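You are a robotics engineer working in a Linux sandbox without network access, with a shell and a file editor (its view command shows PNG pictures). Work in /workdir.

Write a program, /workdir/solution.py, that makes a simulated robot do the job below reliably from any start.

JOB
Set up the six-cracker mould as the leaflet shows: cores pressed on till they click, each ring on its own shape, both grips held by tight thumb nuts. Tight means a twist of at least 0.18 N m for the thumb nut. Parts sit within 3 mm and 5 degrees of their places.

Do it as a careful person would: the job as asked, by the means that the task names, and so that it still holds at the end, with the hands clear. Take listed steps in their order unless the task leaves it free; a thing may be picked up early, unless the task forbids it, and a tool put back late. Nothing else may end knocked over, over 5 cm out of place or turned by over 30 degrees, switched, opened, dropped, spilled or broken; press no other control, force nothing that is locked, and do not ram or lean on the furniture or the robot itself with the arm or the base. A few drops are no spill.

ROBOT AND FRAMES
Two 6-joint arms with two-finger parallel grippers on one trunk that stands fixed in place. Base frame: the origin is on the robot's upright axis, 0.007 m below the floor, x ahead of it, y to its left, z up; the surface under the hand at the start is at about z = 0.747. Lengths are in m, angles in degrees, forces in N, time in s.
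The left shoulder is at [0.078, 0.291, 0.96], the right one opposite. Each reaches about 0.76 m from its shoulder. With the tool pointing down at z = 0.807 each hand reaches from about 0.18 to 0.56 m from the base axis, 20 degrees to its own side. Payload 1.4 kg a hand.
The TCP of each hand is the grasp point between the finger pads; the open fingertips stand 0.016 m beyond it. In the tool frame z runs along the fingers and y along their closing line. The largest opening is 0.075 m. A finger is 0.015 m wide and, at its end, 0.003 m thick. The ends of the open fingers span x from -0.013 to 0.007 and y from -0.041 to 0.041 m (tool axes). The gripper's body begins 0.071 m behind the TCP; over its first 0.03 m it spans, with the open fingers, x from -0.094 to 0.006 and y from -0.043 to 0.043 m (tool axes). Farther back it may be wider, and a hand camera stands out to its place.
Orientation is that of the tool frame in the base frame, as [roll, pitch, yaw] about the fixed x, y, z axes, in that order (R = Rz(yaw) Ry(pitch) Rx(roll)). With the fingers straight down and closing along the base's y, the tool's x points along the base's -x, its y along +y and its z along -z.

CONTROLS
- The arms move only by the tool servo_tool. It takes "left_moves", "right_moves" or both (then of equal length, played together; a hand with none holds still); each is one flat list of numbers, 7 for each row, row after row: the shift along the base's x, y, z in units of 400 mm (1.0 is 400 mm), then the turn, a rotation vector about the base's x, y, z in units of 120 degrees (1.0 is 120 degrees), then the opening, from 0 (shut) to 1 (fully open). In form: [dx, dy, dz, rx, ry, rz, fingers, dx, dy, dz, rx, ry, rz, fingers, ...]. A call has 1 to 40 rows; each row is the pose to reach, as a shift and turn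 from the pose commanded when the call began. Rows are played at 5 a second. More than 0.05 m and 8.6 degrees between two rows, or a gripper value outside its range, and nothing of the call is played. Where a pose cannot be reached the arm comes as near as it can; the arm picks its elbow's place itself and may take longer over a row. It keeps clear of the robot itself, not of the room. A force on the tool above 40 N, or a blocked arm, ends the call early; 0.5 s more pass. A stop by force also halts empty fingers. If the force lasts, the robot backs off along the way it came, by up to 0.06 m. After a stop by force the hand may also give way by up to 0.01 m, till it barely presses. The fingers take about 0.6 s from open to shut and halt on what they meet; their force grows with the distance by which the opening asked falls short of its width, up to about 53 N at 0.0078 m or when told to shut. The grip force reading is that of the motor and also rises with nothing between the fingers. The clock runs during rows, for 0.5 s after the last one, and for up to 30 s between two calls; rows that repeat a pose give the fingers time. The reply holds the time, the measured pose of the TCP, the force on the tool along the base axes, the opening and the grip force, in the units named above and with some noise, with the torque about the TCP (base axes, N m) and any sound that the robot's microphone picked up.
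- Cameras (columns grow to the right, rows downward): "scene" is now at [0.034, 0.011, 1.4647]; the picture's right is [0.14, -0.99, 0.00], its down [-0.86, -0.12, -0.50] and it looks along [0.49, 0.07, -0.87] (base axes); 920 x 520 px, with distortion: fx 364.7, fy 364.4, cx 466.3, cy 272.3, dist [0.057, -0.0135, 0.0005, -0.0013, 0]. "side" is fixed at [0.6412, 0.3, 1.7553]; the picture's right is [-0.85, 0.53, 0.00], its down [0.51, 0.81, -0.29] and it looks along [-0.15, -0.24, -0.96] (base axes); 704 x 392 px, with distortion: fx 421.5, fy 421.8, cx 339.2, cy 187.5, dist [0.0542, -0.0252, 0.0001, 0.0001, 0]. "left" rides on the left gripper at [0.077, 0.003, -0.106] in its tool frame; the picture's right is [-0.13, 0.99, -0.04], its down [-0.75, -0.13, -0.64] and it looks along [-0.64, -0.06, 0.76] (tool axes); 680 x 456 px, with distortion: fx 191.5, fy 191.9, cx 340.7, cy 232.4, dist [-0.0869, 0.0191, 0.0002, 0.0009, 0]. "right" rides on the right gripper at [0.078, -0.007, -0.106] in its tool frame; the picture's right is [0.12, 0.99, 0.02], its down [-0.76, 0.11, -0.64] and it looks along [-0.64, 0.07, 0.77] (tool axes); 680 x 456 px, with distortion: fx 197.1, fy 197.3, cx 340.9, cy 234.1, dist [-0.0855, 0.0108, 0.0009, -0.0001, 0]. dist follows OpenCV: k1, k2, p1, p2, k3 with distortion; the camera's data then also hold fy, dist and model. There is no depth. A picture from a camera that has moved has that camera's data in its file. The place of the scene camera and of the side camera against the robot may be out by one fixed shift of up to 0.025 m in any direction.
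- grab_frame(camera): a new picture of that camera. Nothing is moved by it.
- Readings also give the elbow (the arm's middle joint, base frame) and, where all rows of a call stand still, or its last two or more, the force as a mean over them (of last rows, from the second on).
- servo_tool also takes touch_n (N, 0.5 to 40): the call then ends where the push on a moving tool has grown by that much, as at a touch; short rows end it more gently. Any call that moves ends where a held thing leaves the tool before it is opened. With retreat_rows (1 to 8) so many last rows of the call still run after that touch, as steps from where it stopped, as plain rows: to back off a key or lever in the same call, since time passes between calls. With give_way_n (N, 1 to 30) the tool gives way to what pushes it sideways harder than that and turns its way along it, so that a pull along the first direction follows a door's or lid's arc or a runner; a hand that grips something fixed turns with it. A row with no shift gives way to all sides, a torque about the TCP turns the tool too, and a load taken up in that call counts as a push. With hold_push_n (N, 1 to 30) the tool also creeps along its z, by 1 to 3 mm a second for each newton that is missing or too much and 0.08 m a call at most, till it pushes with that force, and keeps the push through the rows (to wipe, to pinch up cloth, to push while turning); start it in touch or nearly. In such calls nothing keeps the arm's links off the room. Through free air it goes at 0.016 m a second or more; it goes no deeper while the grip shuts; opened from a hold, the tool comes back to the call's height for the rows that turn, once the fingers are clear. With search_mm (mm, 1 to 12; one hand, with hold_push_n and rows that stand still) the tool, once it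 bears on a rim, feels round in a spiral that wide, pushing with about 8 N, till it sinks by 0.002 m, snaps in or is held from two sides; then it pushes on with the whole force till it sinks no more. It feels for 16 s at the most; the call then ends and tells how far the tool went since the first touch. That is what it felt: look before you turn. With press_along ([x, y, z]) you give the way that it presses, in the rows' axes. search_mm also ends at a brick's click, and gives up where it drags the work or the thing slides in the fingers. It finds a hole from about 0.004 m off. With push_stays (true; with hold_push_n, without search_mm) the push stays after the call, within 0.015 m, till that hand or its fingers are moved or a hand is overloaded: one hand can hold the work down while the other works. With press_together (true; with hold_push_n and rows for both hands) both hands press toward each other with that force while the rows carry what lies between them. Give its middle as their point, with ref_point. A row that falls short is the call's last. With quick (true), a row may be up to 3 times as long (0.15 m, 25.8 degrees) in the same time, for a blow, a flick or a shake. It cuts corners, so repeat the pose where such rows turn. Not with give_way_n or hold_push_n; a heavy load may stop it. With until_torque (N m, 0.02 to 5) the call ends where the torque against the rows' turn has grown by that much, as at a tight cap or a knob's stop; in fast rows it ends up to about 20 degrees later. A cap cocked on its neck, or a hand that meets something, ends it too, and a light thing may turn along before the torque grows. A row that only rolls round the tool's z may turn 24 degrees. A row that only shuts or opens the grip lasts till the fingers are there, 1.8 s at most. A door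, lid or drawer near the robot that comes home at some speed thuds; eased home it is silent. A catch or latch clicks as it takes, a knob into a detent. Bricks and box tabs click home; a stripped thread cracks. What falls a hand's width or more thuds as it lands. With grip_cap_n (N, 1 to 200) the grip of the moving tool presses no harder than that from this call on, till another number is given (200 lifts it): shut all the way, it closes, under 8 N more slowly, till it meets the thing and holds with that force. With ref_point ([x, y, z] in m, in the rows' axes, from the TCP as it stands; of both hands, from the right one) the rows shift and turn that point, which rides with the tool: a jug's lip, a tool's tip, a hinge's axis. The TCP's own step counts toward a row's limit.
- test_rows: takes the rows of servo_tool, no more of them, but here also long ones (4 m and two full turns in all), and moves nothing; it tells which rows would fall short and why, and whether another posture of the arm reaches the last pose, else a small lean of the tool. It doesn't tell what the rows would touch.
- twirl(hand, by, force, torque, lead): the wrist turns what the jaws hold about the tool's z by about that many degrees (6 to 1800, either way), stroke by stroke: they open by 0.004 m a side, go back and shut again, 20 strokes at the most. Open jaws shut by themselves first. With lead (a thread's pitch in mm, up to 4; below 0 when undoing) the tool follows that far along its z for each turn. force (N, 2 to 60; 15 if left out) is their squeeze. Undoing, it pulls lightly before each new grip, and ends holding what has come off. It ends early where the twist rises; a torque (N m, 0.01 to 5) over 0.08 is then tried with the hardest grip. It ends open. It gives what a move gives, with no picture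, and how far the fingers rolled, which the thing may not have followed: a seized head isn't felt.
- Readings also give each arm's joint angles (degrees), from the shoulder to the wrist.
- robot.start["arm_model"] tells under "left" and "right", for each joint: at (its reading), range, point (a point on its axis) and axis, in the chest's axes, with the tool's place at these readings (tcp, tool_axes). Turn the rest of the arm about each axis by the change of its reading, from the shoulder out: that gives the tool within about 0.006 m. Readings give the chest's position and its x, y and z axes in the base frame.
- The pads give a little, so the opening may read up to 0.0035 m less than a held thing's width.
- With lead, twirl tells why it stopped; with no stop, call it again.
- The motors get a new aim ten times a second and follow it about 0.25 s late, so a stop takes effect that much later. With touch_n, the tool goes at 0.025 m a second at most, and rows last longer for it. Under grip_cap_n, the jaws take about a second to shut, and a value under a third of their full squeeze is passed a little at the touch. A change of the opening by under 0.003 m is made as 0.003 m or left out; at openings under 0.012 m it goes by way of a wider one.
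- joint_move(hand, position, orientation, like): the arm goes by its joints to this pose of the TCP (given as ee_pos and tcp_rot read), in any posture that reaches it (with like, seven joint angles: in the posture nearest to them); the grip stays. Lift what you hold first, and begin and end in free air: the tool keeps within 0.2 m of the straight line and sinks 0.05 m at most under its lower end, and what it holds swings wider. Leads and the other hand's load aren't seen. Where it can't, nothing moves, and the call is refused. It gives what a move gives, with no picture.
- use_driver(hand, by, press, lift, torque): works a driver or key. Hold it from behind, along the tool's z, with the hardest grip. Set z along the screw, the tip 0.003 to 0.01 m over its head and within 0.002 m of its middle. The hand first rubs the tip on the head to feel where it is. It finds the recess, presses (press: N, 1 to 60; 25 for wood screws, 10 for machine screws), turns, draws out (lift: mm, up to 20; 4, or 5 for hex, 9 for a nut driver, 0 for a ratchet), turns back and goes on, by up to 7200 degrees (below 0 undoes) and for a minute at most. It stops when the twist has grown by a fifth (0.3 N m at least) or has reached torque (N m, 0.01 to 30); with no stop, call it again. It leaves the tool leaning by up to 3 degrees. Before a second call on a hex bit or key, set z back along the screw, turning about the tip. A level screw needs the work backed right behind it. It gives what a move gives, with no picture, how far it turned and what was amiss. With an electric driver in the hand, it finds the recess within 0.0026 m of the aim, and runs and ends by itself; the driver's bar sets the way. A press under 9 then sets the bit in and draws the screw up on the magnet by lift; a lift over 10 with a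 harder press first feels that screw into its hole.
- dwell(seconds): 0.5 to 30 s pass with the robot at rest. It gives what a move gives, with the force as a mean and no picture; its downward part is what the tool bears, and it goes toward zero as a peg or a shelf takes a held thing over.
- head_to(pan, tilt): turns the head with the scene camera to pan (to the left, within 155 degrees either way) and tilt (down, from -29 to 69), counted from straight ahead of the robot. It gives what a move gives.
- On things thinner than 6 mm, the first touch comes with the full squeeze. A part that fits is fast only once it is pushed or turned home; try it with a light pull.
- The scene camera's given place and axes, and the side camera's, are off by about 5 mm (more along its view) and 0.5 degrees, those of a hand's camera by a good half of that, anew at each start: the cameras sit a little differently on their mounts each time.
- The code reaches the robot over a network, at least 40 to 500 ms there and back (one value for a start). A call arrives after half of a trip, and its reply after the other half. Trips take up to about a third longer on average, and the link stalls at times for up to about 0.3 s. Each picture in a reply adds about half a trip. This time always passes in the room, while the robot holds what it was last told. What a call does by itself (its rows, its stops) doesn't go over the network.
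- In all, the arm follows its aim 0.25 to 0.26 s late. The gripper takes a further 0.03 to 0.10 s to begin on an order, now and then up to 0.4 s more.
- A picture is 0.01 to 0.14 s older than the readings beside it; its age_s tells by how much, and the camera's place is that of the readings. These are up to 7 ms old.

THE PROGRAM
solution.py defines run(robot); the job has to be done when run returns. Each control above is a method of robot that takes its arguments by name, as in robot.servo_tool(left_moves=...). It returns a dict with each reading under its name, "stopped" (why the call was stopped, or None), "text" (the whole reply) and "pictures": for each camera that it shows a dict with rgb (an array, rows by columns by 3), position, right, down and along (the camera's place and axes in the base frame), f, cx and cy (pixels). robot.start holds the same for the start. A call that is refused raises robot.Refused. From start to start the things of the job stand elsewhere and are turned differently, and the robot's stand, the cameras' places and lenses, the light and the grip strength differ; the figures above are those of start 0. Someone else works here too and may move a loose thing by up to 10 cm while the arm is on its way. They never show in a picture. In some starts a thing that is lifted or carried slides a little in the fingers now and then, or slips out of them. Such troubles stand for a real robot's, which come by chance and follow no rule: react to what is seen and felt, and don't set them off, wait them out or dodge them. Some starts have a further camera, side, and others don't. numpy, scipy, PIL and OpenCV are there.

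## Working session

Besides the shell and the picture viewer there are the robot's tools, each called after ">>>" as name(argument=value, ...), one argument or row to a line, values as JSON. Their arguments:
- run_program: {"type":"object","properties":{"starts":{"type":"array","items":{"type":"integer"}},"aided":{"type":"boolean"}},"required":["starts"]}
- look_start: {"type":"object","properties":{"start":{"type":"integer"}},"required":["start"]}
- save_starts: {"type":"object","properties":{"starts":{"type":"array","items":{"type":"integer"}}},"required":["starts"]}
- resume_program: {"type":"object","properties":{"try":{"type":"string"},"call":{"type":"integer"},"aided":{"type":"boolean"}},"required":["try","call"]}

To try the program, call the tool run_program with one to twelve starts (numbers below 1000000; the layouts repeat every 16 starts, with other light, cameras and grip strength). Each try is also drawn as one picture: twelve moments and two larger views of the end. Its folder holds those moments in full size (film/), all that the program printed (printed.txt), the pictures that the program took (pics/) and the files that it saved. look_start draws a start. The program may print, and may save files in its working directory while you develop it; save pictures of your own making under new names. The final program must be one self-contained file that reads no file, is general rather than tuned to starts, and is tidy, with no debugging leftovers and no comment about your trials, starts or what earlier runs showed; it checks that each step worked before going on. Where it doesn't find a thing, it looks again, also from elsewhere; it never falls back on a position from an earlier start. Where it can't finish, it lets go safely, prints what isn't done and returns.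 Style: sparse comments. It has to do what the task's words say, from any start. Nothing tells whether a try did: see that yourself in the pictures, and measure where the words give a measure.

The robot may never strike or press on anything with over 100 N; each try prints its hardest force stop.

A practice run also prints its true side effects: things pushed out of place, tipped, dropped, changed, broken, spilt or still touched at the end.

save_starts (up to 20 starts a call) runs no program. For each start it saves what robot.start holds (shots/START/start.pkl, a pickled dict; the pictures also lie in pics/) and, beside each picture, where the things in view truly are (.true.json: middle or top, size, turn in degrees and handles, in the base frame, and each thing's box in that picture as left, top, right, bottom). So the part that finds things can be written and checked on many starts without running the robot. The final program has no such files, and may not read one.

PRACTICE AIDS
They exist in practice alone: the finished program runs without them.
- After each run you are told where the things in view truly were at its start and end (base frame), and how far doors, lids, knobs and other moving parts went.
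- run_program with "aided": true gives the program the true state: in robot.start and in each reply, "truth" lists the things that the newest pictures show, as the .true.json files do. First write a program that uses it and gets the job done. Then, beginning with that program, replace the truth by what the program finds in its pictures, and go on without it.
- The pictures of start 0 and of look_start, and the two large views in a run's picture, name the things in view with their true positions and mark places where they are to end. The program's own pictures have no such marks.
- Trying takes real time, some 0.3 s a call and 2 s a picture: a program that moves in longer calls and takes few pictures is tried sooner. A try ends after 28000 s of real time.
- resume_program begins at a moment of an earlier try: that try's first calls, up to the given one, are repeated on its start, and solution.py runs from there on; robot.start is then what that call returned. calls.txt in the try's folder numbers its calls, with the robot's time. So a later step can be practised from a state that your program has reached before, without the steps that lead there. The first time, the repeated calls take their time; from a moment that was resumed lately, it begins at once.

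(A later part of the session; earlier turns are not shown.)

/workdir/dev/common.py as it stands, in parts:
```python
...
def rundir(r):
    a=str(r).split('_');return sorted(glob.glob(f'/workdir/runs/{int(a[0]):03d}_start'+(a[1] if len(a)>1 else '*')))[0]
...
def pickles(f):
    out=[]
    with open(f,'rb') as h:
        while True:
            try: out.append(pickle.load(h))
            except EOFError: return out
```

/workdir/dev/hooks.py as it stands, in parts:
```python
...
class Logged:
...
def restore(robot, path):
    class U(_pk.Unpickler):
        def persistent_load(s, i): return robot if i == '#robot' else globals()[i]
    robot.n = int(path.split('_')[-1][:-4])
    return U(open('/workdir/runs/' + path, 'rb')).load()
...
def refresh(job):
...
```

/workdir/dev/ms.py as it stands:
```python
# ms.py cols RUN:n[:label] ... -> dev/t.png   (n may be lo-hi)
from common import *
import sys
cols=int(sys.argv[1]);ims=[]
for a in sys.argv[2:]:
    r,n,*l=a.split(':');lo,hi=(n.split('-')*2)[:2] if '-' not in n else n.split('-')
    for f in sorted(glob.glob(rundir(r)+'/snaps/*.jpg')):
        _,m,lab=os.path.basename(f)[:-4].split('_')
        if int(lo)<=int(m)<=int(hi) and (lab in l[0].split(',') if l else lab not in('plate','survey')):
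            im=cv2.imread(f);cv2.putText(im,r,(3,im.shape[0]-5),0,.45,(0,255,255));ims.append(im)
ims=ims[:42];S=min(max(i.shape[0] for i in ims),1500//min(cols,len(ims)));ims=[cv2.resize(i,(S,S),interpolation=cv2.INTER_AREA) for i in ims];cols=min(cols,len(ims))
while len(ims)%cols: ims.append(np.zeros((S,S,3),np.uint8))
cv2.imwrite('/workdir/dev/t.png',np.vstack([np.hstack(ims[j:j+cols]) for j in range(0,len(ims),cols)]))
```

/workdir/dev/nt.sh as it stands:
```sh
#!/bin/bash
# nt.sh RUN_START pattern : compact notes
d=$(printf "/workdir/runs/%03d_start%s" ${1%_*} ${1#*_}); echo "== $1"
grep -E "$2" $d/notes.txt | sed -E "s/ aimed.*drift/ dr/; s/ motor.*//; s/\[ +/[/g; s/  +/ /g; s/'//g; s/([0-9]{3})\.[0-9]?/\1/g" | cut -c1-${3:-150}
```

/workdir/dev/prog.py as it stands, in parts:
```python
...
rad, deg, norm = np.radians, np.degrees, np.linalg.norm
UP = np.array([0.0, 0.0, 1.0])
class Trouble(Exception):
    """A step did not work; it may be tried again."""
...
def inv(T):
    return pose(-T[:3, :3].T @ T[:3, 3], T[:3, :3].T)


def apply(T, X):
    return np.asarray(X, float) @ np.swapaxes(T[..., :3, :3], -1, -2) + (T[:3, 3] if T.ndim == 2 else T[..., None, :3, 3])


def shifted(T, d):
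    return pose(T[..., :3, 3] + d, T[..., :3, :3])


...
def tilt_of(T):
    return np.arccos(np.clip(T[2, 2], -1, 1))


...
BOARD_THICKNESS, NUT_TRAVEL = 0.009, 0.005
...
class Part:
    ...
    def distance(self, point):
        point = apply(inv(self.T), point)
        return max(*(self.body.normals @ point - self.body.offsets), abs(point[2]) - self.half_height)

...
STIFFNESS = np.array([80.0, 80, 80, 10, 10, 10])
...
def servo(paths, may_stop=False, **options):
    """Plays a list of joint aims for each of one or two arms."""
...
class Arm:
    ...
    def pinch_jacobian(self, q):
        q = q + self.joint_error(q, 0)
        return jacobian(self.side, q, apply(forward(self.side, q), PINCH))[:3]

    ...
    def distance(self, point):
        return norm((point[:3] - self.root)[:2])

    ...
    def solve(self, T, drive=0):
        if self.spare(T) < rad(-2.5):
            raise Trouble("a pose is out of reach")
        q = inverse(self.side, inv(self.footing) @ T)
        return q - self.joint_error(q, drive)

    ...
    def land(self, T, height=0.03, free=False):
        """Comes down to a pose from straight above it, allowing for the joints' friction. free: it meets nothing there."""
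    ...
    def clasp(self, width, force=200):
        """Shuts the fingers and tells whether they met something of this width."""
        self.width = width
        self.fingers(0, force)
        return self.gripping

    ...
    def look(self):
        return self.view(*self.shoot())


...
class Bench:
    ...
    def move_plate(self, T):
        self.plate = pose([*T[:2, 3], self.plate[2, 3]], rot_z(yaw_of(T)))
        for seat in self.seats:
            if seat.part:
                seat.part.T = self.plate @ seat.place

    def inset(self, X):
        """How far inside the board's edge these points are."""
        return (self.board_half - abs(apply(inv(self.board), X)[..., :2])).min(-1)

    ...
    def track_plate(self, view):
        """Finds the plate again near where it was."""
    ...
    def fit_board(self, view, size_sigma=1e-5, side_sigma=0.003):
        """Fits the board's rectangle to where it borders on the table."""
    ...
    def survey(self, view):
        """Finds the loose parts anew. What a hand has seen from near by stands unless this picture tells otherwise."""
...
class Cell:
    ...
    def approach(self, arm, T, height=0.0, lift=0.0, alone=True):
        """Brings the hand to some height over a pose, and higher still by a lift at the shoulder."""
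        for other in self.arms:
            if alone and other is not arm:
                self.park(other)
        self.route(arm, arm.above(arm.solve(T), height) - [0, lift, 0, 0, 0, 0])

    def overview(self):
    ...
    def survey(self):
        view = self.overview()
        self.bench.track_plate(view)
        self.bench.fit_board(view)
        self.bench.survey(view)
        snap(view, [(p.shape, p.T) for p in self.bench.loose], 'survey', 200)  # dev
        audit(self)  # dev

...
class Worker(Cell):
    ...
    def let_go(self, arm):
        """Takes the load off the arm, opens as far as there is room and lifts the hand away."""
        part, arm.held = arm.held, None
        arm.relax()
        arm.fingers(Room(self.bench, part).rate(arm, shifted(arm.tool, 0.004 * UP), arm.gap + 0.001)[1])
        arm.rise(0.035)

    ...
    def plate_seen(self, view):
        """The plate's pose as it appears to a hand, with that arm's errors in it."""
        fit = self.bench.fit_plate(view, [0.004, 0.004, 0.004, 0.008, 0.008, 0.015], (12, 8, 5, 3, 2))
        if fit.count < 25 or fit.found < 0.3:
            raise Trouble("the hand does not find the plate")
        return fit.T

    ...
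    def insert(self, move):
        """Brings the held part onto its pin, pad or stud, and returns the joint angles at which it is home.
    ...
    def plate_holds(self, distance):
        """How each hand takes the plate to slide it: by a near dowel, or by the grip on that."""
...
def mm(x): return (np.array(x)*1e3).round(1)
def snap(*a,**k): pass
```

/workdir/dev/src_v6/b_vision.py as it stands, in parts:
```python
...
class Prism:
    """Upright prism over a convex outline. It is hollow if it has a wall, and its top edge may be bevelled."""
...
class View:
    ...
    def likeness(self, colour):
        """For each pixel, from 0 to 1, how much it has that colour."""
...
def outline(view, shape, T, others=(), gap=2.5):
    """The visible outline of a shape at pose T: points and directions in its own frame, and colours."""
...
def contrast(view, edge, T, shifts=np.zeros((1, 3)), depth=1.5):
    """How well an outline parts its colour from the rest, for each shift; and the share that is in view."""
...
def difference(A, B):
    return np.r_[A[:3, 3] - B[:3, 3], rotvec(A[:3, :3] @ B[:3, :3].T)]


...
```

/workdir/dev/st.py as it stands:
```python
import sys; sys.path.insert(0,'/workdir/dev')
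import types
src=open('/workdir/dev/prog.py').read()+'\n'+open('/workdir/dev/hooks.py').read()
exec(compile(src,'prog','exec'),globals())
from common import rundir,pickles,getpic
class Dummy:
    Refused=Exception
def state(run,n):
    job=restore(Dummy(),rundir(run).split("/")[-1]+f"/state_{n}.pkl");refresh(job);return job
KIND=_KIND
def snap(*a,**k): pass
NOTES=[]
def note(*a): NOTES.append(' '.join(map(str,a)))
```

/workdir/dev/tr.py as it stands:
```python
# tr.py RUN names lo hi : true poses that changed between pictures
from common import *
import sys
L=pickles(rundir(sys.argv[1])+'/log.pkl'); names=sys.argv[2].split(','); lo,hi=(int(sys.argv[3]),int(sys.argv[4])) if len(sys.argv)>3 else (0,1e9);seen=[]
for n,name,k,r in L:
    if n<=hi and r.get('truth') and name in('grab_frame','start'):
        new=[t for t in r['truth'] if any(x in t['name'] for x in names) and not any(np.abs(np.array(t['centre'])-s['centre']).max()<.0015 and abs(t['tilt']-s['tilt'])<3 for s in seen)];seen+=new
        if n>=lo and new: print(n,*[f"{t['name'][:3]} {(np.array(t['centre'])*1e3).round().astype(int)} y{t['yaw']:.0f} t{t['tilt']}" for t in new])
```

View /workdir/dev/t.png

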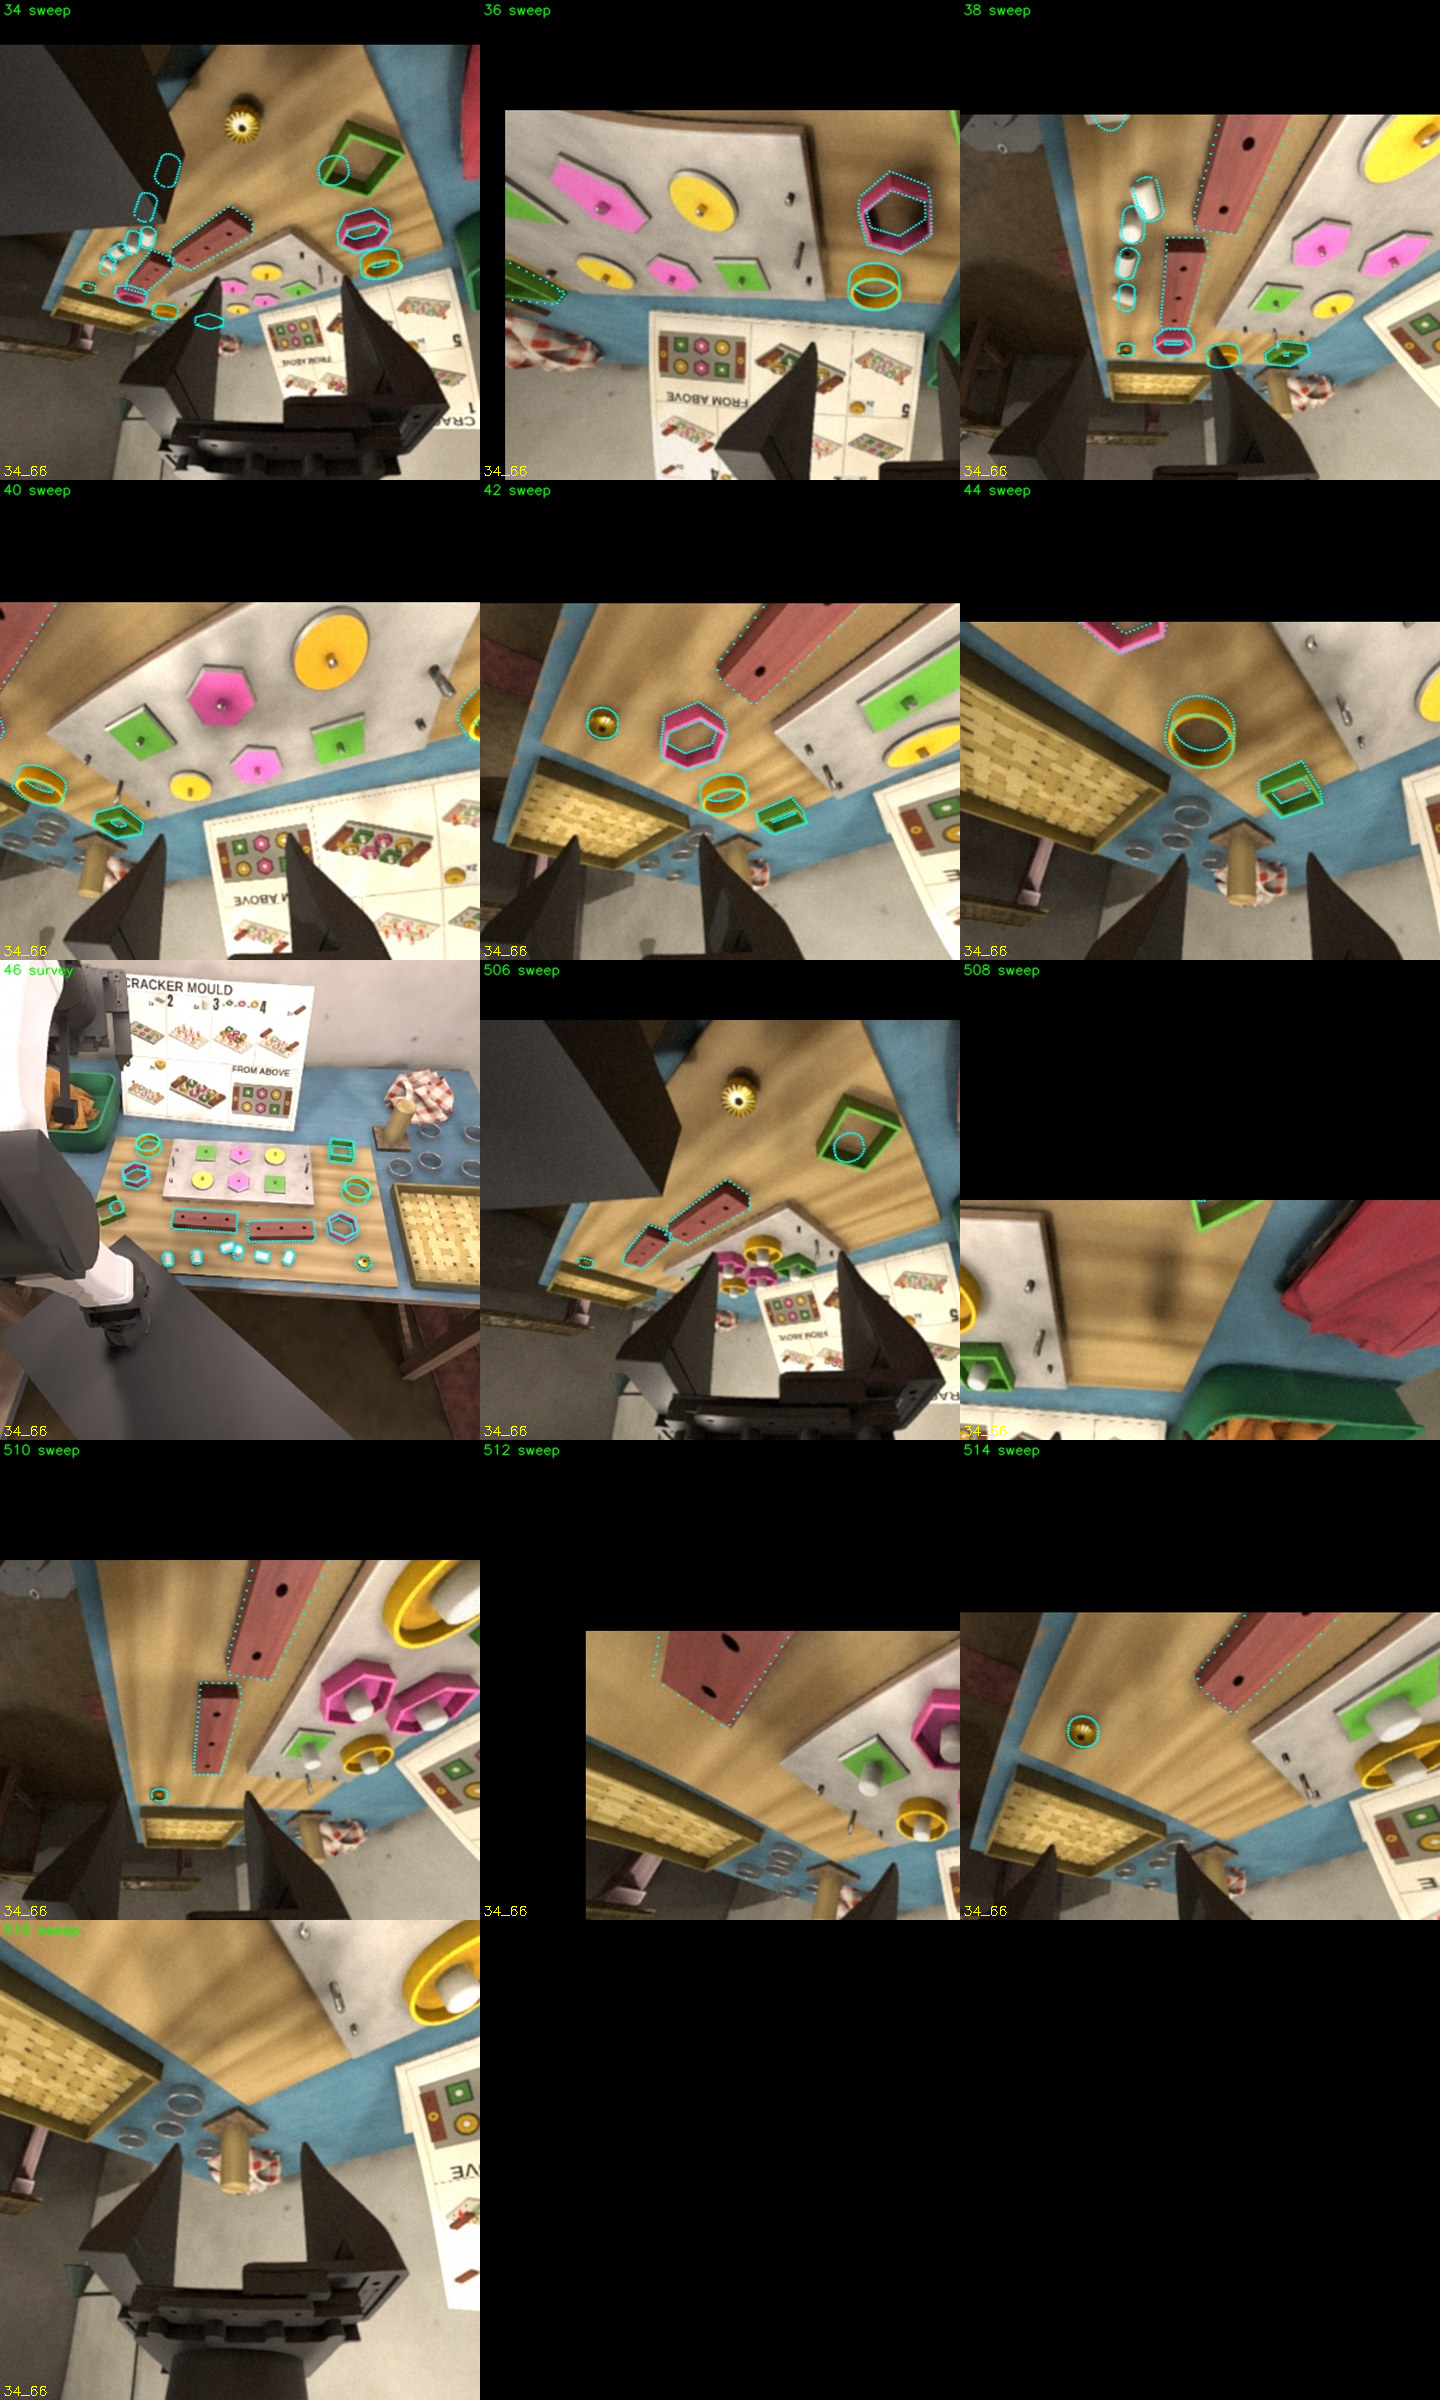

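```bash
cd /workdir; for s in 65 71 72 77 78 79 74; do bash dev/nt.sh 34_$s '^k|^slide.*left|^wall|STATE . 0 0 0x' 130; done; cat dev/lg.py; cat dev/exp/full.py
```

```text
== 34_65
k 0.971 draw 0.100 board [187 283]
slide -100 left 45.0 5.1 board [596 42.5]
wall green right distance 0.690 lean [40. 0. 90.] cost 4.1 4.5 [565 -184 762]
wall green right distance 0.687 lean [35. 0. 90.] cost 4.0 4.4 [565 -184 762]
wall green right distance 0.695 lean [40. 0. 90.] cost 3.1 3.5 [565 -184 762]
wall green right distance 0.695 lean [40. 0. 90.] cost 3.1 3.5 [565 -184 762]
wall green right distance 0.695 lean [40. 0. -90.] cost 3.1 3.5 [570 -202 762]
== 34_71
k 1.018 draw 0.045 board [176 298]
slide -45.0 left 45.0 5.8 board [552 38.4]
k 1.018 draw 0.000 board [176 298]
== 34_72
k 0.972 draw 0.090 board [166 301]
slide -90.0 left 45.0 5.2 board [591 -143]
wall yellow left distance 0.702 lean [40. 0. 90.] cost 3.1 3.4 [544 109 773]
wall yellow left distance 0.691 lean [35. 0. 90.] cost 3.0 3.2 [544 109 773]
slide 30.0 left 45.0 5.2 board [579 -142]
slide 30.0 left 45.0 5.2 board [598 -144]
slide 30.0 left 45.0 5.2 board [618 -145]
== 34_77
k 1.043 draw 0.000 board [165 282]
wall yellow right distance 0.681 lean [35. 0. 90.] cost 2.8 3.2 [432 -50.2 778]
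wall yellow right distance 0.683 lean [35. 0. 90.] cost 2.8 3.2 [432 -50.2 778]
wall yellow right distance 0.709 lean [40. 0. 90.] cost 3.2 3.6 [432 -50.2 778]
wall yellow right distance 0.710 lean [40. 0. 90.] cost 3.2 3.7 [432 -50.2 778]
k 1.043 draw 0.000 board [165 282]
== 34_78
k 1.017 draw 0.110 board [171 308]
slide -110 left 45.0 5.8 board [586 79.7]
wall yellow left distance 0.689 lean [35. 0. -90.] cost 2.9 3.2 [570 316 762]
wall yellow left distance 0.691 lean [35. 0. -90.] cost 4.2 4.4 [570 316 762]
wall green right distance 0.766 lean [65. 0. -90.] cost 6.2 6.5 [536 -177 762]
wall green right distance 0.756 lean [65. 0. -90.] cost 6.0 6.2 [536 -177 762]
== 34_79
k 1.006 draw 0.115 board [184 317]
slide -115 left 45.0 5.5 board [605 -6.6]
wall pink left distance 0.708 lean [40. 0. -90.] cost 3.7 3.9 [550 224 777]
wall pink left distance 0.707 lean [40. 0. -90.] cost 3.7 3.9 [550 224 777]
slide 30.0 left 45.0 5.5 board [588 -7.1]
slide 30.0 left 45.0 5.6 board [607 -7.]
k 1.006 draw 0.030 board [184 317]
slide -30.0 left 45.0 35.6 board [628 -6.5]
slide 65.5 left 45.0 35.6 board [628 -6.6]
== 34_74
k 0.969 draw 0.085 board [177 290]
slide -85.0 left 45.0 5.2 board [580 -77.3]
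wall yellow left distance 0.710 lean [40. 0. 90.] cost 3.2 3.5 [561 169 772]
wall yellow left distance 0.709 lean [40. 0. 90.] cost 3.2 3.5 [561 169 772]
slide 30.0 left 45.0 5.2 board [568 -76. ]
k 0.969 draw 0.030 board [177 290]
slide -30.0 left 50.0 34.2 board [583 -77.4]
slide 63.2 left 45.0 34.0 board [579 -76.8]
from common import *
import sys
L=pickles(rundir(sys.argv[1])+'/log.pkl');a=sys.argv[2];lo,hi=int(sys.argv[3]),int(sys.argv[4])
for n,name,k,r in L:
    if lo<=n<=hi:
        if a+'_ee_pos' not in r: print(n,name,k.get('camera'),r.get('refused',''));continue
        print(n,name[:6],len(k.get(a+'_moves',[]))//7,r['t'],r[a+'_ee_pos'],np.delete(r[a+'_joint angles'],2),r[a+'_contact_force'],r[a+'_torque'],r[a+'_finger_gap'],(r['stopped'] or '')[:60],[l for l in r['text'].splitlines() if l.startswith('heard')])
def run(robot):
    robot = Logged(robot, pics=True); t0 = _time.time(); start = int(_os.getcwd().split('start')[-1]); arg = """@ARG"""
    opt = eval(arg) if arg.startswith('{') else {'state': arg} if arg else {}
    robot.limit = opt.get('limit', 1e9); globals()['MOST_SETBACKS'] = opt.get('troubles', 4)
    try:
        if 'state' in opt:
            st = opt['state']; job = restore(robot, st[start] if isinstance(st, dict) else st); refresh(job); exec(opt.get('do', ''))
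        else: job = Job(robot); job.prepare()
        job.skip = opt.get(start, 0)
        job.assemble()
    except Exception: note(_tb.format_exc()); print(_tb.format_exc()[-200:])
    note('END calls', robot.n, 't', robot.last.get('t'), 'real %.0f cpu %.0f' % (_time.time() - t0, _time.process_time()), 'not done:', [str(s) for s in job.bench.seats if not s.done])
```

```bash
cd /workdir && bash dev/nt.sh 34_72 'STATE|^slide.*left|short|^plate' 110 | grep -B2 -A5 slide | head -44; bash dev/nt.sh 34_78 'STATE|^slide.*left' 110 | grep -B1 slide;  bash dev/nt.sh 34_65 'STATE|^slide.*left' 110 | grep -B1 slide; bash dev/nt.sh 34_79 'STATE|^slide.*left' 110 | grep -B1 slide
```

```text
plate [-0. -0. -0. -0. 0. 0.1] 0.99
STATE 302 2 0 0 0
slide -90.0 left 45.0 5.2 board [591 -143]
 short [-89.9 -90.1] told [0. 0.]
 short [-15.5 -8.6] told [-89.9 -90.1]
 short [-8. -3.5] told [-99.2 -95.2]
plate [1. -0.4 -0. -0. 0. -17.1] 0.98
STATE 323 2 0 0 0
--
plate [0. 0.1 0. 0. -0. 0.3] 0.83
STATE 802 6 6 0 0
slide 30.0 left 45.0 5.2 board [579 -142]
 short [30.1 30. ] told [0. 0.]
 short [19.9 19.5] told [30.1 30. ]
 short [3.8 4.5] told [42.1 41.8]
plate [-1.1 -1.9 0. 0. -0. 0.7] 0.84
STATE 823 6 6 0 0
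--
plate [0. -0.1 0. 0. -0. -1.3] 0.85
STATE 845 6 6 0 0
slide 30.0 left 45.0 5.2 board [598 -144]
 short [30.2 30.9] told [0. 0.]
 short [20.3 20.8] told [30.2 30.9]
 short [1.4 2.4] told [42.4 43.4]
plate [-0.8 0.3 0. 0. 0. 1.6] 0.82
STATE 866 6 6 0 0
--
plate [-0. -0. 0. 0. 0. -0.1] 0.83
STATE 895 6 6 1 0
slide 30.0 left 45.0 5.2 board [618 -145]
 short [30. 29.4] told [0. 0.]
 short [26.1 25.3] told [30. 29.4]
 short [-6. -4.4] told [45.6 44.6]
plate [-1.6 -0.2 0. 0. 0. -3.3] 0.84
STATE 916 6 6 1 0
STATE 261 2 0 0 0
slide -110 left 45.0 5.8 board [586 79.7]
STATE 238 1 0 0 0
slide -100 left 45.0 5.1 board [596 42.5]
STATE 240 1 0 0 0
slide -115 left 45.0 5.5 board [605 -6.6]
--
STATE 673 6 6 0 0
slide 30.0 left 45.0 5.5 board [588 -7.1]
--
STATE 736 6 6 1 0
slide 30.0 left 45.0 5.6 board [607 -7.]
--
STATE 786 6 6 2 0
slide -30.0 left 45.0 35.6 board [628 -6.5]
--
STATE 1000 6 6 2 1
slide 65.5 left 45.0 35.6 board [628 -6.6]
```

```bash
cd /workdir && python3 dev/lg.py 34_72 left 311 317; python3 dev/lg.py 34_72 left 810 816;  python3 dev/lg.py 34_72 right 810 816; python3 - <<'E'
import sys; sys.path.insert(0,'dev')
from common import *
L=pickles(rundir('34_72')+'/log.pkl')
for t in L[0][3]['truth']: 
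    if 'core' not in t['name'] and 'ring' not in t['name']: print({k:v for k,v in t.items() if k!='box'})
E
```

```text
311 servo_ 25 483.2 [0.5512, -0.0068, 0.7984] [ 36.9  51.1  85.   -1.3 114.2  27.2] [5.8, -2.5, -4.0] [0.01, -0.09, 0.02] 0.0052  []
312 servo_ 6 485.0 [0.5436, -0.0066, 0.7987] [ 37.5  49.8  87.6  -2.7 114.7  27.7] [7.9, -3.2, -3.0] [0.05, -0.06, -0.02] 0.0052  []
313 servo_ 4 486.4 [0.5442, -0.0054, 0.7976] [ 37.4  49.9  87.6  -2.8 114.8  27.6] [-2.1, 0.6, -1.1] [0.06, -0.1, 0.08] 0.0052  []
314 servo_ 2 487.3 [0.545, -0.0039, 0.7976] [ 37.2  49.9  87.7  -2.9 114.8  27.6] [-0.3, -0.7, 2.0] [0.14, 0.01, 0.07] 0.0052  []
315 servo_ 3 488.8 [0.5442, -0.0053, 0.7977] [ 37.4  49.9  87.7  -2.8 114.8  27.6] [-0.3, -0.8, 0.9] [0.03, 0.0, 0.01] 0.0264  []
316 servo_ 4 490.1 [0.5434, -0.0033, 0.8307] [ 36.1  45.9  84.8   5.4 110.2  25.4] [0.2, -1.0, -2.0] [-0.06, -0.07, 0.04] 0.0264  []
317 servo_ 0 491.1 [0.5434, -0.0034, 0.8305] [ 36.1  46.   84.8   5.4 110.2  25.4] [-0.2, -0.4, -1.8] [-0.01, -0.02, 0.05] 0.0264  []
810 servo_ 0 1193.8 [0.5458, -0.0063, 0.7953] [ 36.8  51.2  83.9   1.9 112.4  25.7] [0.9, -1.8, 1.2] [-0.01, 0.06, -0.07] 0.0052  []
811 servo_ 10 1196.3 [0.557, -0.0047, 0.7949] [ 35.6  54.9  74.3  11.7 110.8  24.3] [-8.4, 4.4, 1.4] [0.02, 0.13, 0.05] 0.0052  []
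812 servo_ 7 1198.3 [0.573, -0.0045, 0.7973] [ 34.8  55.8  73.9   7.8 110.9  24.1] [-4.2, -0.5, -1.2] [-0.05, 0.15, -0.04] 0.0052  []
813 servo_ 4 1199.7 [0.5712, -0.0055, 0.7959] [ 34.9  55.9  73.8   8.1 110.7  24.1] [4.0, -3.2, 0.5] [0.0, 0.14, 0.0] 0.0052  []
814 servo_ 2 1200.7 [0.5707, -0.0063, 0.7954] [ 35.   55.9  73.8   8.1 110.7  24.1] [-0.9, 0.5, -1.2] [-0.03, -0.05, 0.0] 0.0052  []
815 servo_ 3 1202.1 [0.5708, -0.006, 0.7954] [ 35.   55.9  73.8   8.1 110.6  24.1] [-1.3, 1.0, 1.0] [0.01, 0.0, 0.02] 0.0264  []
816 servo_ 4 1203.5 [0.5698, -0.0049, 0.8273] [ 33.8  52.6  71.4  14.7 105.9  21.9] [1.0, -2.0, -2.5] [0.0, -0.09, 0.07] 0.0264  []
810 servo_ 3 1193.8 [0.5227, -0.2792, 0.7813] [  3.8  34.  119.3 -16.3  95.    6.2] [-1.0, 0.4, 0.8] [0.01, -0.03, 0.06] 0.0052  []
811 servo_ 10 1196.3 [0.5327, -0.2823, 0.7821] [  3.3  36.2 111.9  -7.1  94.8   5.7] [-10.3, 0.9, 7.9] [-0.01, -0.04, -0.06] 0.0052  []
812 servo_ 7 1198.3 [0.5481, -0.2835, 0.7831] [  3.1  37.6 111.8 -12.1  94.8   5.6] [-9.1, 1.5, -2.1] [0.01, 0.1, -0.01] 0.0052  []
813 servo_ 4 1199.7 [0.5465, -0.2827, 0.7818] [  3.2  37.6 111.9 -11.8  94.8   5.6] [1.6, -0.3, 0.2] [-0.02, 0.12, 0.01] 0.0052  []
814 servo_ 0 1200.7 [0.5466, -0.2828, 0.7819] [  3.2  37.6 111.9 -11.8  94.7   5.6] [-0.8, 0.4, 0.2] [0.03, -0.03, -0.01] 0.0052  []
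815 servo_ 0 1202.1 [0.5466, -0.2828, 0.7819] [  3.2  37.6 111.9 -11.8  94.7   5.6] [0.5, 0.6, 0.2] [-0.01, 0.08, -0.01] 0.0052  []
816 servo_ 0 1203.5 [0.5466, -0.2828, 0.7819] [  3.2  37.6 111.9 -11.8  94.7   5.6] [-0.2, -0.1, 0.7] [0.05, 0.02, 0.03] 0.0052  []
{'name': 'wooden grip', 'centre': [0.515, -0.062, 0.763], 'size': [0.126, 0.035, 0.019], 'yaw': 98.0, 'tilt': 0, 'foot_top_z': [0.753, 0.773]}
{'name': 'wooden grip', 'centre': [0.514, -0.244, 0.763], 'size': [0.126, 0.035, 0.019], 'yaw': 91.0, 'tilt': 0, 'foot_top_z': [0.753, 0.773]}
{'name': 'thumb nut', 'centre': [0.427, 0.056, 0.754], 'size': [0.025, 0.025, 0.015], 'yaw': -147.0, 'tilt': 42, 'foot_top_z': [0.738, 0.771]}
{'name': 'thumb nut', 'centre': [0.44, -0.378, 0.761], 'size': [0.025, 0.025, 0.015], 'yaw': -8.0, 'tilt': 0, 'foot_top_z': [0.753, 0.768]}
```

```bash
cd /workdir && cat > dev/exp/drag.py <<'E'
def drag(self, distance, load, pull):
    bench, way, holds = self.bench, self.bench.plate[:3, 0], {}
    b0, p0 = bench.board.copy(), bench.plate.copy()
    for arm, T, opening, width in list(self.plate_holds(distance)):
        arm.opening = opening
        self.approach(arm, T, 0.035, alone=False)
        holds[arm] = self.plate_seen(arm.look()) @ inv(bench.plate) @ T
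        arm.land(holds[arm])
        if not arm.clasp(width):
            raise Trouble("the fingers did not close on the plate")
    for i in range(5):
        gone = np.array([(arm.tool - T)[:3, 3] @ way for arm, T in holds.items()])
        print(' gone', mm(gone), [self.robot.last[a.name + '_contact_force'] for a in holds], [float(mm((a.tool - T)[2, 3])) for a, T in holds.items()])
        if (distance - gone.mean()) * np.sign(distance) < 0.007: break
        force = np.sign(distance) * (pull + 2.5 * i) * way - load * UP
        paths = {}
        for (arm, T), s0 in zip(holds.items(), gone):
            qs = [arm.solve(shifted(T, s * way)) for s in np.linspace(s0 if i == 0 else distance, distance, int(abs(distance) / 0.004) + 1 if i == 0 else 1)]
            qs = [q + arm.pinch_jacobian(q).T @ force / STIFFNESS for q in qs]
            paths[arm] = list(np.linspace(arm.aim, qs[0], 6)[1:]) + qs[1:]
        servo(paths)
    servo({arm: np.linspace(arm.aim, arm.q, 6) for arm in holds})
    bench.move_plate(shifted(bench.plate, np.mean([(arm.tool - T)[:3, 3] for arm, T in holds.items()], 0)))
    for arm in holds: self.let_go(arm)
    view = self.overview(); bench.track_plate(view); half = bench.board_half
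    best = None
    bench.board = shifted(b0, 0.0)
    view.maps["wood"] = 1 - view.likeness("table")
    shape = [Prism("wood", 4, 2 * half[0], -bench.k * BOARD_THICKNESS, 0, length=2 * half[1])]
    shifts = np.linspace(-0.1, 1.2, 60)[:, None] * (bench.plate - p0)[:3, 3]
    sc = contrast(view, outline(view, shape, b0, [], 4), b0, shifts, 2.5)[0]
    bench.board = shifted(b0, shifts[sc.argmax()])
    bench.fit_board(view)
    for p in bench.loose: p.T = bench.board @ inv(b0) @ p.T
    bench.survey(view)
    snap(view, [(p.shape, p.T) for p in bench.loose] + [(shape, bench.board)], 'survey', 200)
    print('load', load, 'pull', pull, 'plate', mm(difference(bench.plate, p0))[[0, 1, 5]], 'board', mm(difference(bench.board, b0))[[0, 1, 5]])
def run(robot):
    robot = Logged(robot, pics=True); opt = eval("""@ARG""")
    job = restore(robot, opt['state']); refresh(job)
    for a in opt['do']: drag(job, *a)
E
python3 dev/build.py drag "{'state':'034_start72/state_302.pkl','do':[(-0.06,6,7),(0.06,6,7),(-0.06,10,9),(0.06,10,9),(-0.05,2,5),(0.05,2,5)]}"; sed -n '/^def contrast/,/^def search/p' dev/src/b_vision.py
```

```text
def contrast(view, edge, T, shifts=np.zeros((1, 3)), depth=1.5):
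    """How well an outline parts its colour from the rest, for each shift; and the share that is in view."""
    X, out, colours = edge
    total, seen = np.zeros(len(shifts)), np.zeros(len(shifts))
    for colour in set(colours):
        own = colours == colour
        inner, outer = (view.project(apply(T, X[own] + s * depth * out[own]) + shifts[:, None]) for s in (-1, 1))
        visible = view.sees(inner) & view.sees(outer)
        like = view.likeness(colour)
        total += ((view.sample(like, inner) - view.sample(like, outer)) * visible).sum(1)
        seen += visible.sum(1)
    return total / np.maximum(seen, 0.5 * len(X) + 1), seen / (len(X) + 1e-9)


def disc(radius, step, heights=(0,)):
    axis = np.arange(-np.ceil(radius / step), np.ceil(radius / step) + 1) * step
    return np.array([(x, y, z) for x in axis for y in axis for z in heights if np.hypot(x, y) <= radius + step / 2])


def search(views, shape, poses, radius, others=()):
```

>>> resume_program(
  try="034_start72",
  call=302,
  aided=true,
)

```text
start 72: the program ran to its end; ended at 687 s after 114 calls; force stops 0; side effects: none; picture: runs/035_start72/film.png
truly, at the start (base frame, m): round ring middle [0.728, 0.065, 0.763], turned -46.0 degrees; six-sided ring middle [0.63, -0.36, 0.763], turned -85.0 degrees; square ring middle [0.581, 0.121, 0.763], turned 152.0 degrees; round ring middle [0.508, -0.363, 0.763], turned 65.0 degrees; six-sided ring middle [0.653, 0.072, 0.763], turned 95.0 degrees; square ring middle [0.694, -0.394, 0.763], turned 58.0 degrees; wooden grip middle [0.515, -0.062, 0.763], turned 98.0 degrees; wooden grip middle [0.514, -0.244, 0.763], turned 91.0 degrees; mould core middle [0.421, -0.003, 0.753], turned -99.0 degrees; mould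 core middle [0.405, -0.082, 0.753], turned 113.0 degrees; mould core middle [0.435, -0.131, 0.762], turned 28.0 degrees; mould core middle [0.478, -0.139, 0.766], turned 131.0 degrees; mould core middle [0.481, -0.26, 0.762], turned 22.0 degrees; mould core middle [0.45, -0.307, 0.762], turned 28.0 degrees; thumb nut middle [0.427, 0.056, 0.754], turned -147.0 degrees; thumb nut middle [0.44, -0.378, 0.761], turned -8.0 degrees
truly, at the end (base frame, m): round ring middle [0.753, 0.063, 0.763], turned -47.0 degrees; six-sided ring middle [0.649, -0.36, 0.763], turned -86.0 degrees; square ring middle [0.607, 0.122, 0.763], turned 151.0 degrees; round ring middle [0.527, -0.361, 0.763], turned 64.0 degrees; six-sided ring middle [0.678, 0.071, 0.763], turned 94.0 degrees; square ring middle [0.712, -0.395, 0.763], turned 57.0 degrees; wooden grip middle [0.538, -0.061, 0.763], turned 97.0 degrees; wooden grip middle [0.535, -0.243, 0.763], turned 90.0 degrees; mould core middle [0.622, -0.22, 0.788], turned 108.0 degrees; mould core middle [0.629, -0.145, 0.788], turned 175.0 degrees; mould core middle [0.588, 0.047, 0.766], turned -169.0 degrees; mould core middle [0.586, -0.339, 0.766], turned 66.0 degrees; mould core middle [0.469, -0.331, 0.762], turned -167.0 degrees; mould core middle [0.561, -0.405, 0.762], turned -168.0 degrees; thumb nut middle [0.526, 0.071, 0.761], turned 171.0 degrees; thumb nut middle [0.458, -0.376, 0.761], turned -8.0 degrees
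 gone [-1.9  0.3] [[-4.0, 3.1, 0.2], [0.6, -0.5, 1.8]] [-1.7, 0.2]
 gone [-60.6 -60.4] [[8.1, -1.4, 5.7], [8.7, 0.0, 4.4]] [-5.2, -2.8]
load 6 pull 7 plate [-54.9   3.   -7. ] board [-50.6   3.1  -6.2]
 gone [-1.3 -1.5] [[-1.9, 1.6, 0.5], [-1.3, 0.2, 1.6]] [-1.9, -1.1]
 gone [56.  53.9] [[-10.2, 3.5, 3.6], [-9.4, 0.5, 4.4]] [-3.3, -1.5]
load 6 pull 7 plate [54.2 -3.1 -3.4] board [53.4 -2.8 -3.2]
 gone [-0.8 -0.2] [[0.7, -0.8, 0.4], [0.1, 0.0, 0.5]] [-2.2, 0.4]
 gone [-62.5 -62.2] [[10.0, -1.3, 8.2], [12.8, 0.3, 6.4]] [-8.2, -5.6]
load 10 pull 9 plate [-54.4   4.6   4.2] board [-50.8   4.1   2.5]
 gone [-0.6 -1.3] [[-0.5, -0.2, 0.9], [1.3, -0.5, 2.1]] [-0.3, -1.7]
 gone [60.2 59.7] [[-10.4, 3.0, 8.1], [-10.0, -0.3, 8.1]] [-3.1, -2.9]
load 10 pull 9 plate [59.5 -4.1  4.8] board [58.7 -4.3  4.5]
 gone [ 0.5 -0.6] [[2.7, -1.2, 0.8], [-0.8, -1.3, 1.9]] [0.1, 0.6]
 gone [-46.5 -46.6] [[9.1, -4.0, 1.8], [9.5, 0.5, -0.1]] [-0.7, -0.8]
load 2 pull 5 plate [-44.2   2.3   2.8] board [-31.4   0.9   5.4]
 gone [-1.4 -0.7] [[-2.6, 2.5, 1.5], [0.3, -0.2, -0.2]] [-3.2, -0.0]
 gone [46.9 42.2] [[-15.7, 7.4, 3.8], [-14.5, -0.4, 5.8]] [-3.6, -0.1]
load 2 pull 5 plate [ 43.1  -1.5 -16.6] board [ 42.1  -0.5 -17.6]
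```

```bash
cd /workdir; cat > dev/p2.py <<'E'
from st import *
import glob,re
done=set()
for d in sorted(glob.glob('/workdir/runs/03[134]_*')+glob.glob('/workdir/runs/029_*'),reverse=True):
    r,s=re.findall(r'(\d+)_start(\d+)',d)[0];L=int(s)%16
    st=sorted(int(re.findall(r'state_(\d+)',f)[0]) for f in glob.glob(d+'/state_*.pkl'))
    if L in done or not st: continue
    try: job=state(f'{int(r)}_{s}',st[0])
    except Exception as e: print(d,e);continue
    done.add(L);B=job.bench
    out=[]
    for p in B.loose:
        x,y,_=apply(inv(B.board),p.middle);i=B.inset(p.middle);dist=min(a.distance(p.middle) for a in job.hands)
        edge='NF'[int(x>0)] if B.board_half[0]-abs(x)<B.board_half[1]-abs(y) else 'RL'[int(y>0)]
        if i<p.half_width+0.002 or dist>0.66: out.append(f'{p.kind}:{edge}{i*1e3:.0f} d{dist*1e3:.0f} t{deg(tilt_of(p.T)):.0f}')
    print(L,r,s,'platefar %.0f'%(1e3*B.inset(apply(B.plate,[0.085*B.k,0,0]))),' | '.join(out))
E
python3 dev/p2.py | sort -n
```

```text
0 034 64 platefar 12 green:L23 d388 t0 | green:F8 d509 t4 | yellow:F-18 d636 t9 | yellow:R22 d388 t0 | nut:N-18 d262 t0 | core:N-23 d279 t90
1 034 65 platefar 24 green:L10 d669 t1 | green:F54 d700 t0 | core:N9 d342 t90
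2 034 66 platefar 12 green:F23 d628 t0
3 034 67 platefar 21 core:N-16 d294 t90
4 034 68 platefar 10 green:F-9 d526 t14 | yellow:R-11 d375 t12 | core:N-27 d261 t90
5 033 37 platefar 19 green:R17 d722 t1 | pink:R11 d522 t0 | yellow:F48 d689 t0 | yellow:R15 d615 t2 | nut:N4 d375 t2
6 031 6 platefar 18 green:F42 d685 t0 | pink:R25 d466 t0 | yellow:F24 d634 t0 | nut:N13 d319 t0 | core:N4 d364 t90 | core:N8 d337 t90
7 034 71 platefar 14 green:F8 d680 t2 | pink:R10 d420 t1 | yellow:F12 d624 t1
8 034 72 platefar 12 yellow:F48 d698 t0 | nut:N-14 d434 t0 | core:N8 d419 t90 | core:N-15 d466 t90 | core:R-55 d695 t90
9 034 73 platefar 17 core:N1 d360 t90
10 034 74 platefar 19 green:F23 d637 t0 | pink:R25 d409 t0 | yellow:R9 d533 t1 | yellow:F9 d718 t2 | nut:N4 d375 t0 | core:N-37 d267 t90
11 033 43 platefar 9 green:F57 d701 t0 | pink:L24 d502 t0 | pink:R16 d619 t1 | yellow:F-18 d630 t10 | nut:N12 d448 t0 | core:N10 d363 t0
12 031 12 platefar 14 green:L20 d545 t0 | yellow:F13 d639 t2 | yellow:F48 d692 t0 | nut:N5 d415 t0 | core:N-36 d416 t90 | core:N-26 d439 t90
13 034 77 platefar 5 green:F14 d593 t2 | pink:L20 d578 t0 | yellow:F-21 d681 t11 | core:N-27 d265 t90
14 034 78 platefar 12 green:F-6 d769 t12 | yellow:F-21 d695 t9 | core:N-25 d347 t90
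15 034 79 platefar 16 green:F37 d695 t0 | pink:F7 d720 t2
```

```bash
cd /workdir && for s in 65 72 77 78 79 74; do bash dev/nt.sh 34_$s 'at wall|wall gap|missed the wall' 100; done; python3 dev/tr.py 34_78 square,round 0 600 | head -20; python3 dev/lg.py 34_77 right 452 460;  bash dev/nt.sh 34_77 'STATE|^wall' 110 | grep -B1 ^wall
```

```text
== 34_65
 at wall [1.7 -0.3 2.8]
TROUBLE 558 the fingers missed the wall of a green ring [advance, free, fetch]
== 34_72
 at wall [1.5 1.3 1. ]
 wall gap 3.2 [5. -0.7 5.9]
== 34_77
 at wall [1.5 -0.8 1. ]
TROUBLE 464 the fingers missed the wall of a yellow ring [advance, free, fetch]
 at wall [0.3 0.1 2.1]
 wall gap 3.8 [3.4 -0.7 7.5]
== 34_78
 at wall [-0.7 -0.1 -1. ]
 wall gap 3.5 [2.8 3. 4.3]
 at wall [0.5 -0.6 2.2]
TROUBLE 562 the fingers missed the wall of a green ring [advance, free, fetch]
== 34_79
 at wall [0.5 0.9 4.3]
 wall gap 2.1 [2. 2.1 4.9]
== 34_74
 at wall [0.2 0.2 2.2]
 wall gap 3.4 [4.8 -0. 6.6]
0 rou [748 341 747] y97 t11 squ [506 322 750] y57 t0 rou [ 692 -183  750] y-96 t0 squ [ 789 -125  750] y-34 t13
281 rou [750 341 742] y97 t0 squ [491 321 750] y56 t0 rou [ 677 -184  750] y-96 t0 squ [ 785 -125  747] y-34 t8
414 squ [487 315 787] y54 t3
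417 squ [588 163 812] y96 t0
420 squ [587 164 767] y96 t0
498 rou [ 676 -179  783] y-91 t3
501 rou [613   2 809] y-89 t0
504 rou [604   6 768] y-89 t1
519 rou [748 341 758] y98 t39
521 rou [746 336 782] y95 t38
523 rou [599 324 786] y86 t12
530 rou [598 330 750] y87 t0
542 rou [594 327 786] y84 t4
545 rou [506 156 811] y59 t1
548 rou [506 155 768] y59 t1
569 squ [ 809 -115  742] y-63 t0
452 servo_ 3 842.5 [0.6009, -0.1839, 0.8019] [ 15.   46.2  90.4   0.9 104.4  18. ] [0.7, 0.8, 0.4] [-0.02, -0.02, -0.01] 0.0742  []
453 servo_ 4 844.2 [0.5978, -0.186, 0.8323] [ 13.8  42.5  88.4   7.8 100.2  15.6] [0.3, -0.5, -2.1] [0.02, -0.04, -0.05] 0.0742  []
454 grab_frame right 
455 servo_ 20 850.0 [0.3219, -0.4323, 1.1264] [-26.8 -15.4  90.   64.7  90.1   0.1] [0.5, 0.3, 0.3] [0.0, -0.01, -0.01] 0.0742  []
456 grab_frame scene 
457 dwell 0 852.6 [0.3219, -0.4322, 1.1264] [-26.7 -15.4  90.   64.7  90.1   0.1] [-0.1, 0.6, 0.8] [-0.03, -0.05, 0.0] 0.0742  []
458 servo_ 23 858.4 [0.6723, -0.0279, 0.8647] [21.6 60.8 54.6 21.2 95.5 98.1] [-9.9, -3.6, 0.7] [-0.03, 0.06, 0.05] 0.0742  []
459 grab_frame right 
460 servo_ 1 861.0 [0.6708, -0.0294, 0.8318] [21.9 64.3 54.  20.9 96.7 99.9] [-7.1, -1.9, 1.0] [-0.03, 0.0, 0.04] 0.0232  []
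STATE 457 6 5 0 0
wall yellow right distance 0.681 lean [35. 0. 90.] cost 2.8 3.2 [432 -50.2 778]
wall yellow right distance 0.683 lean [35. 0. 90.] cost 2.8 3.2 [432 -50.2 778]
STATE 472 6 5 0 0
wall yellow right distance 0.709 lean [40. 0. 90.] cost 3.2 3.6 [432 -50.2 778]
wall yellow right distance 0.710 lean [40. 0. 90.] cost 3.2 3.7 [432 -50.2 778]
```

```bash
cd /workdir && python3 dev/ms.py 4 34_78:552-562:green,wall 34_78:510-522:yellow,wall 34_77:457-464:yellow,wall; python3 -c "
import cv2;print(cv2.imread('/workdir/dev/t.png').shape)"
```

```text
(480, 960, 3)
```

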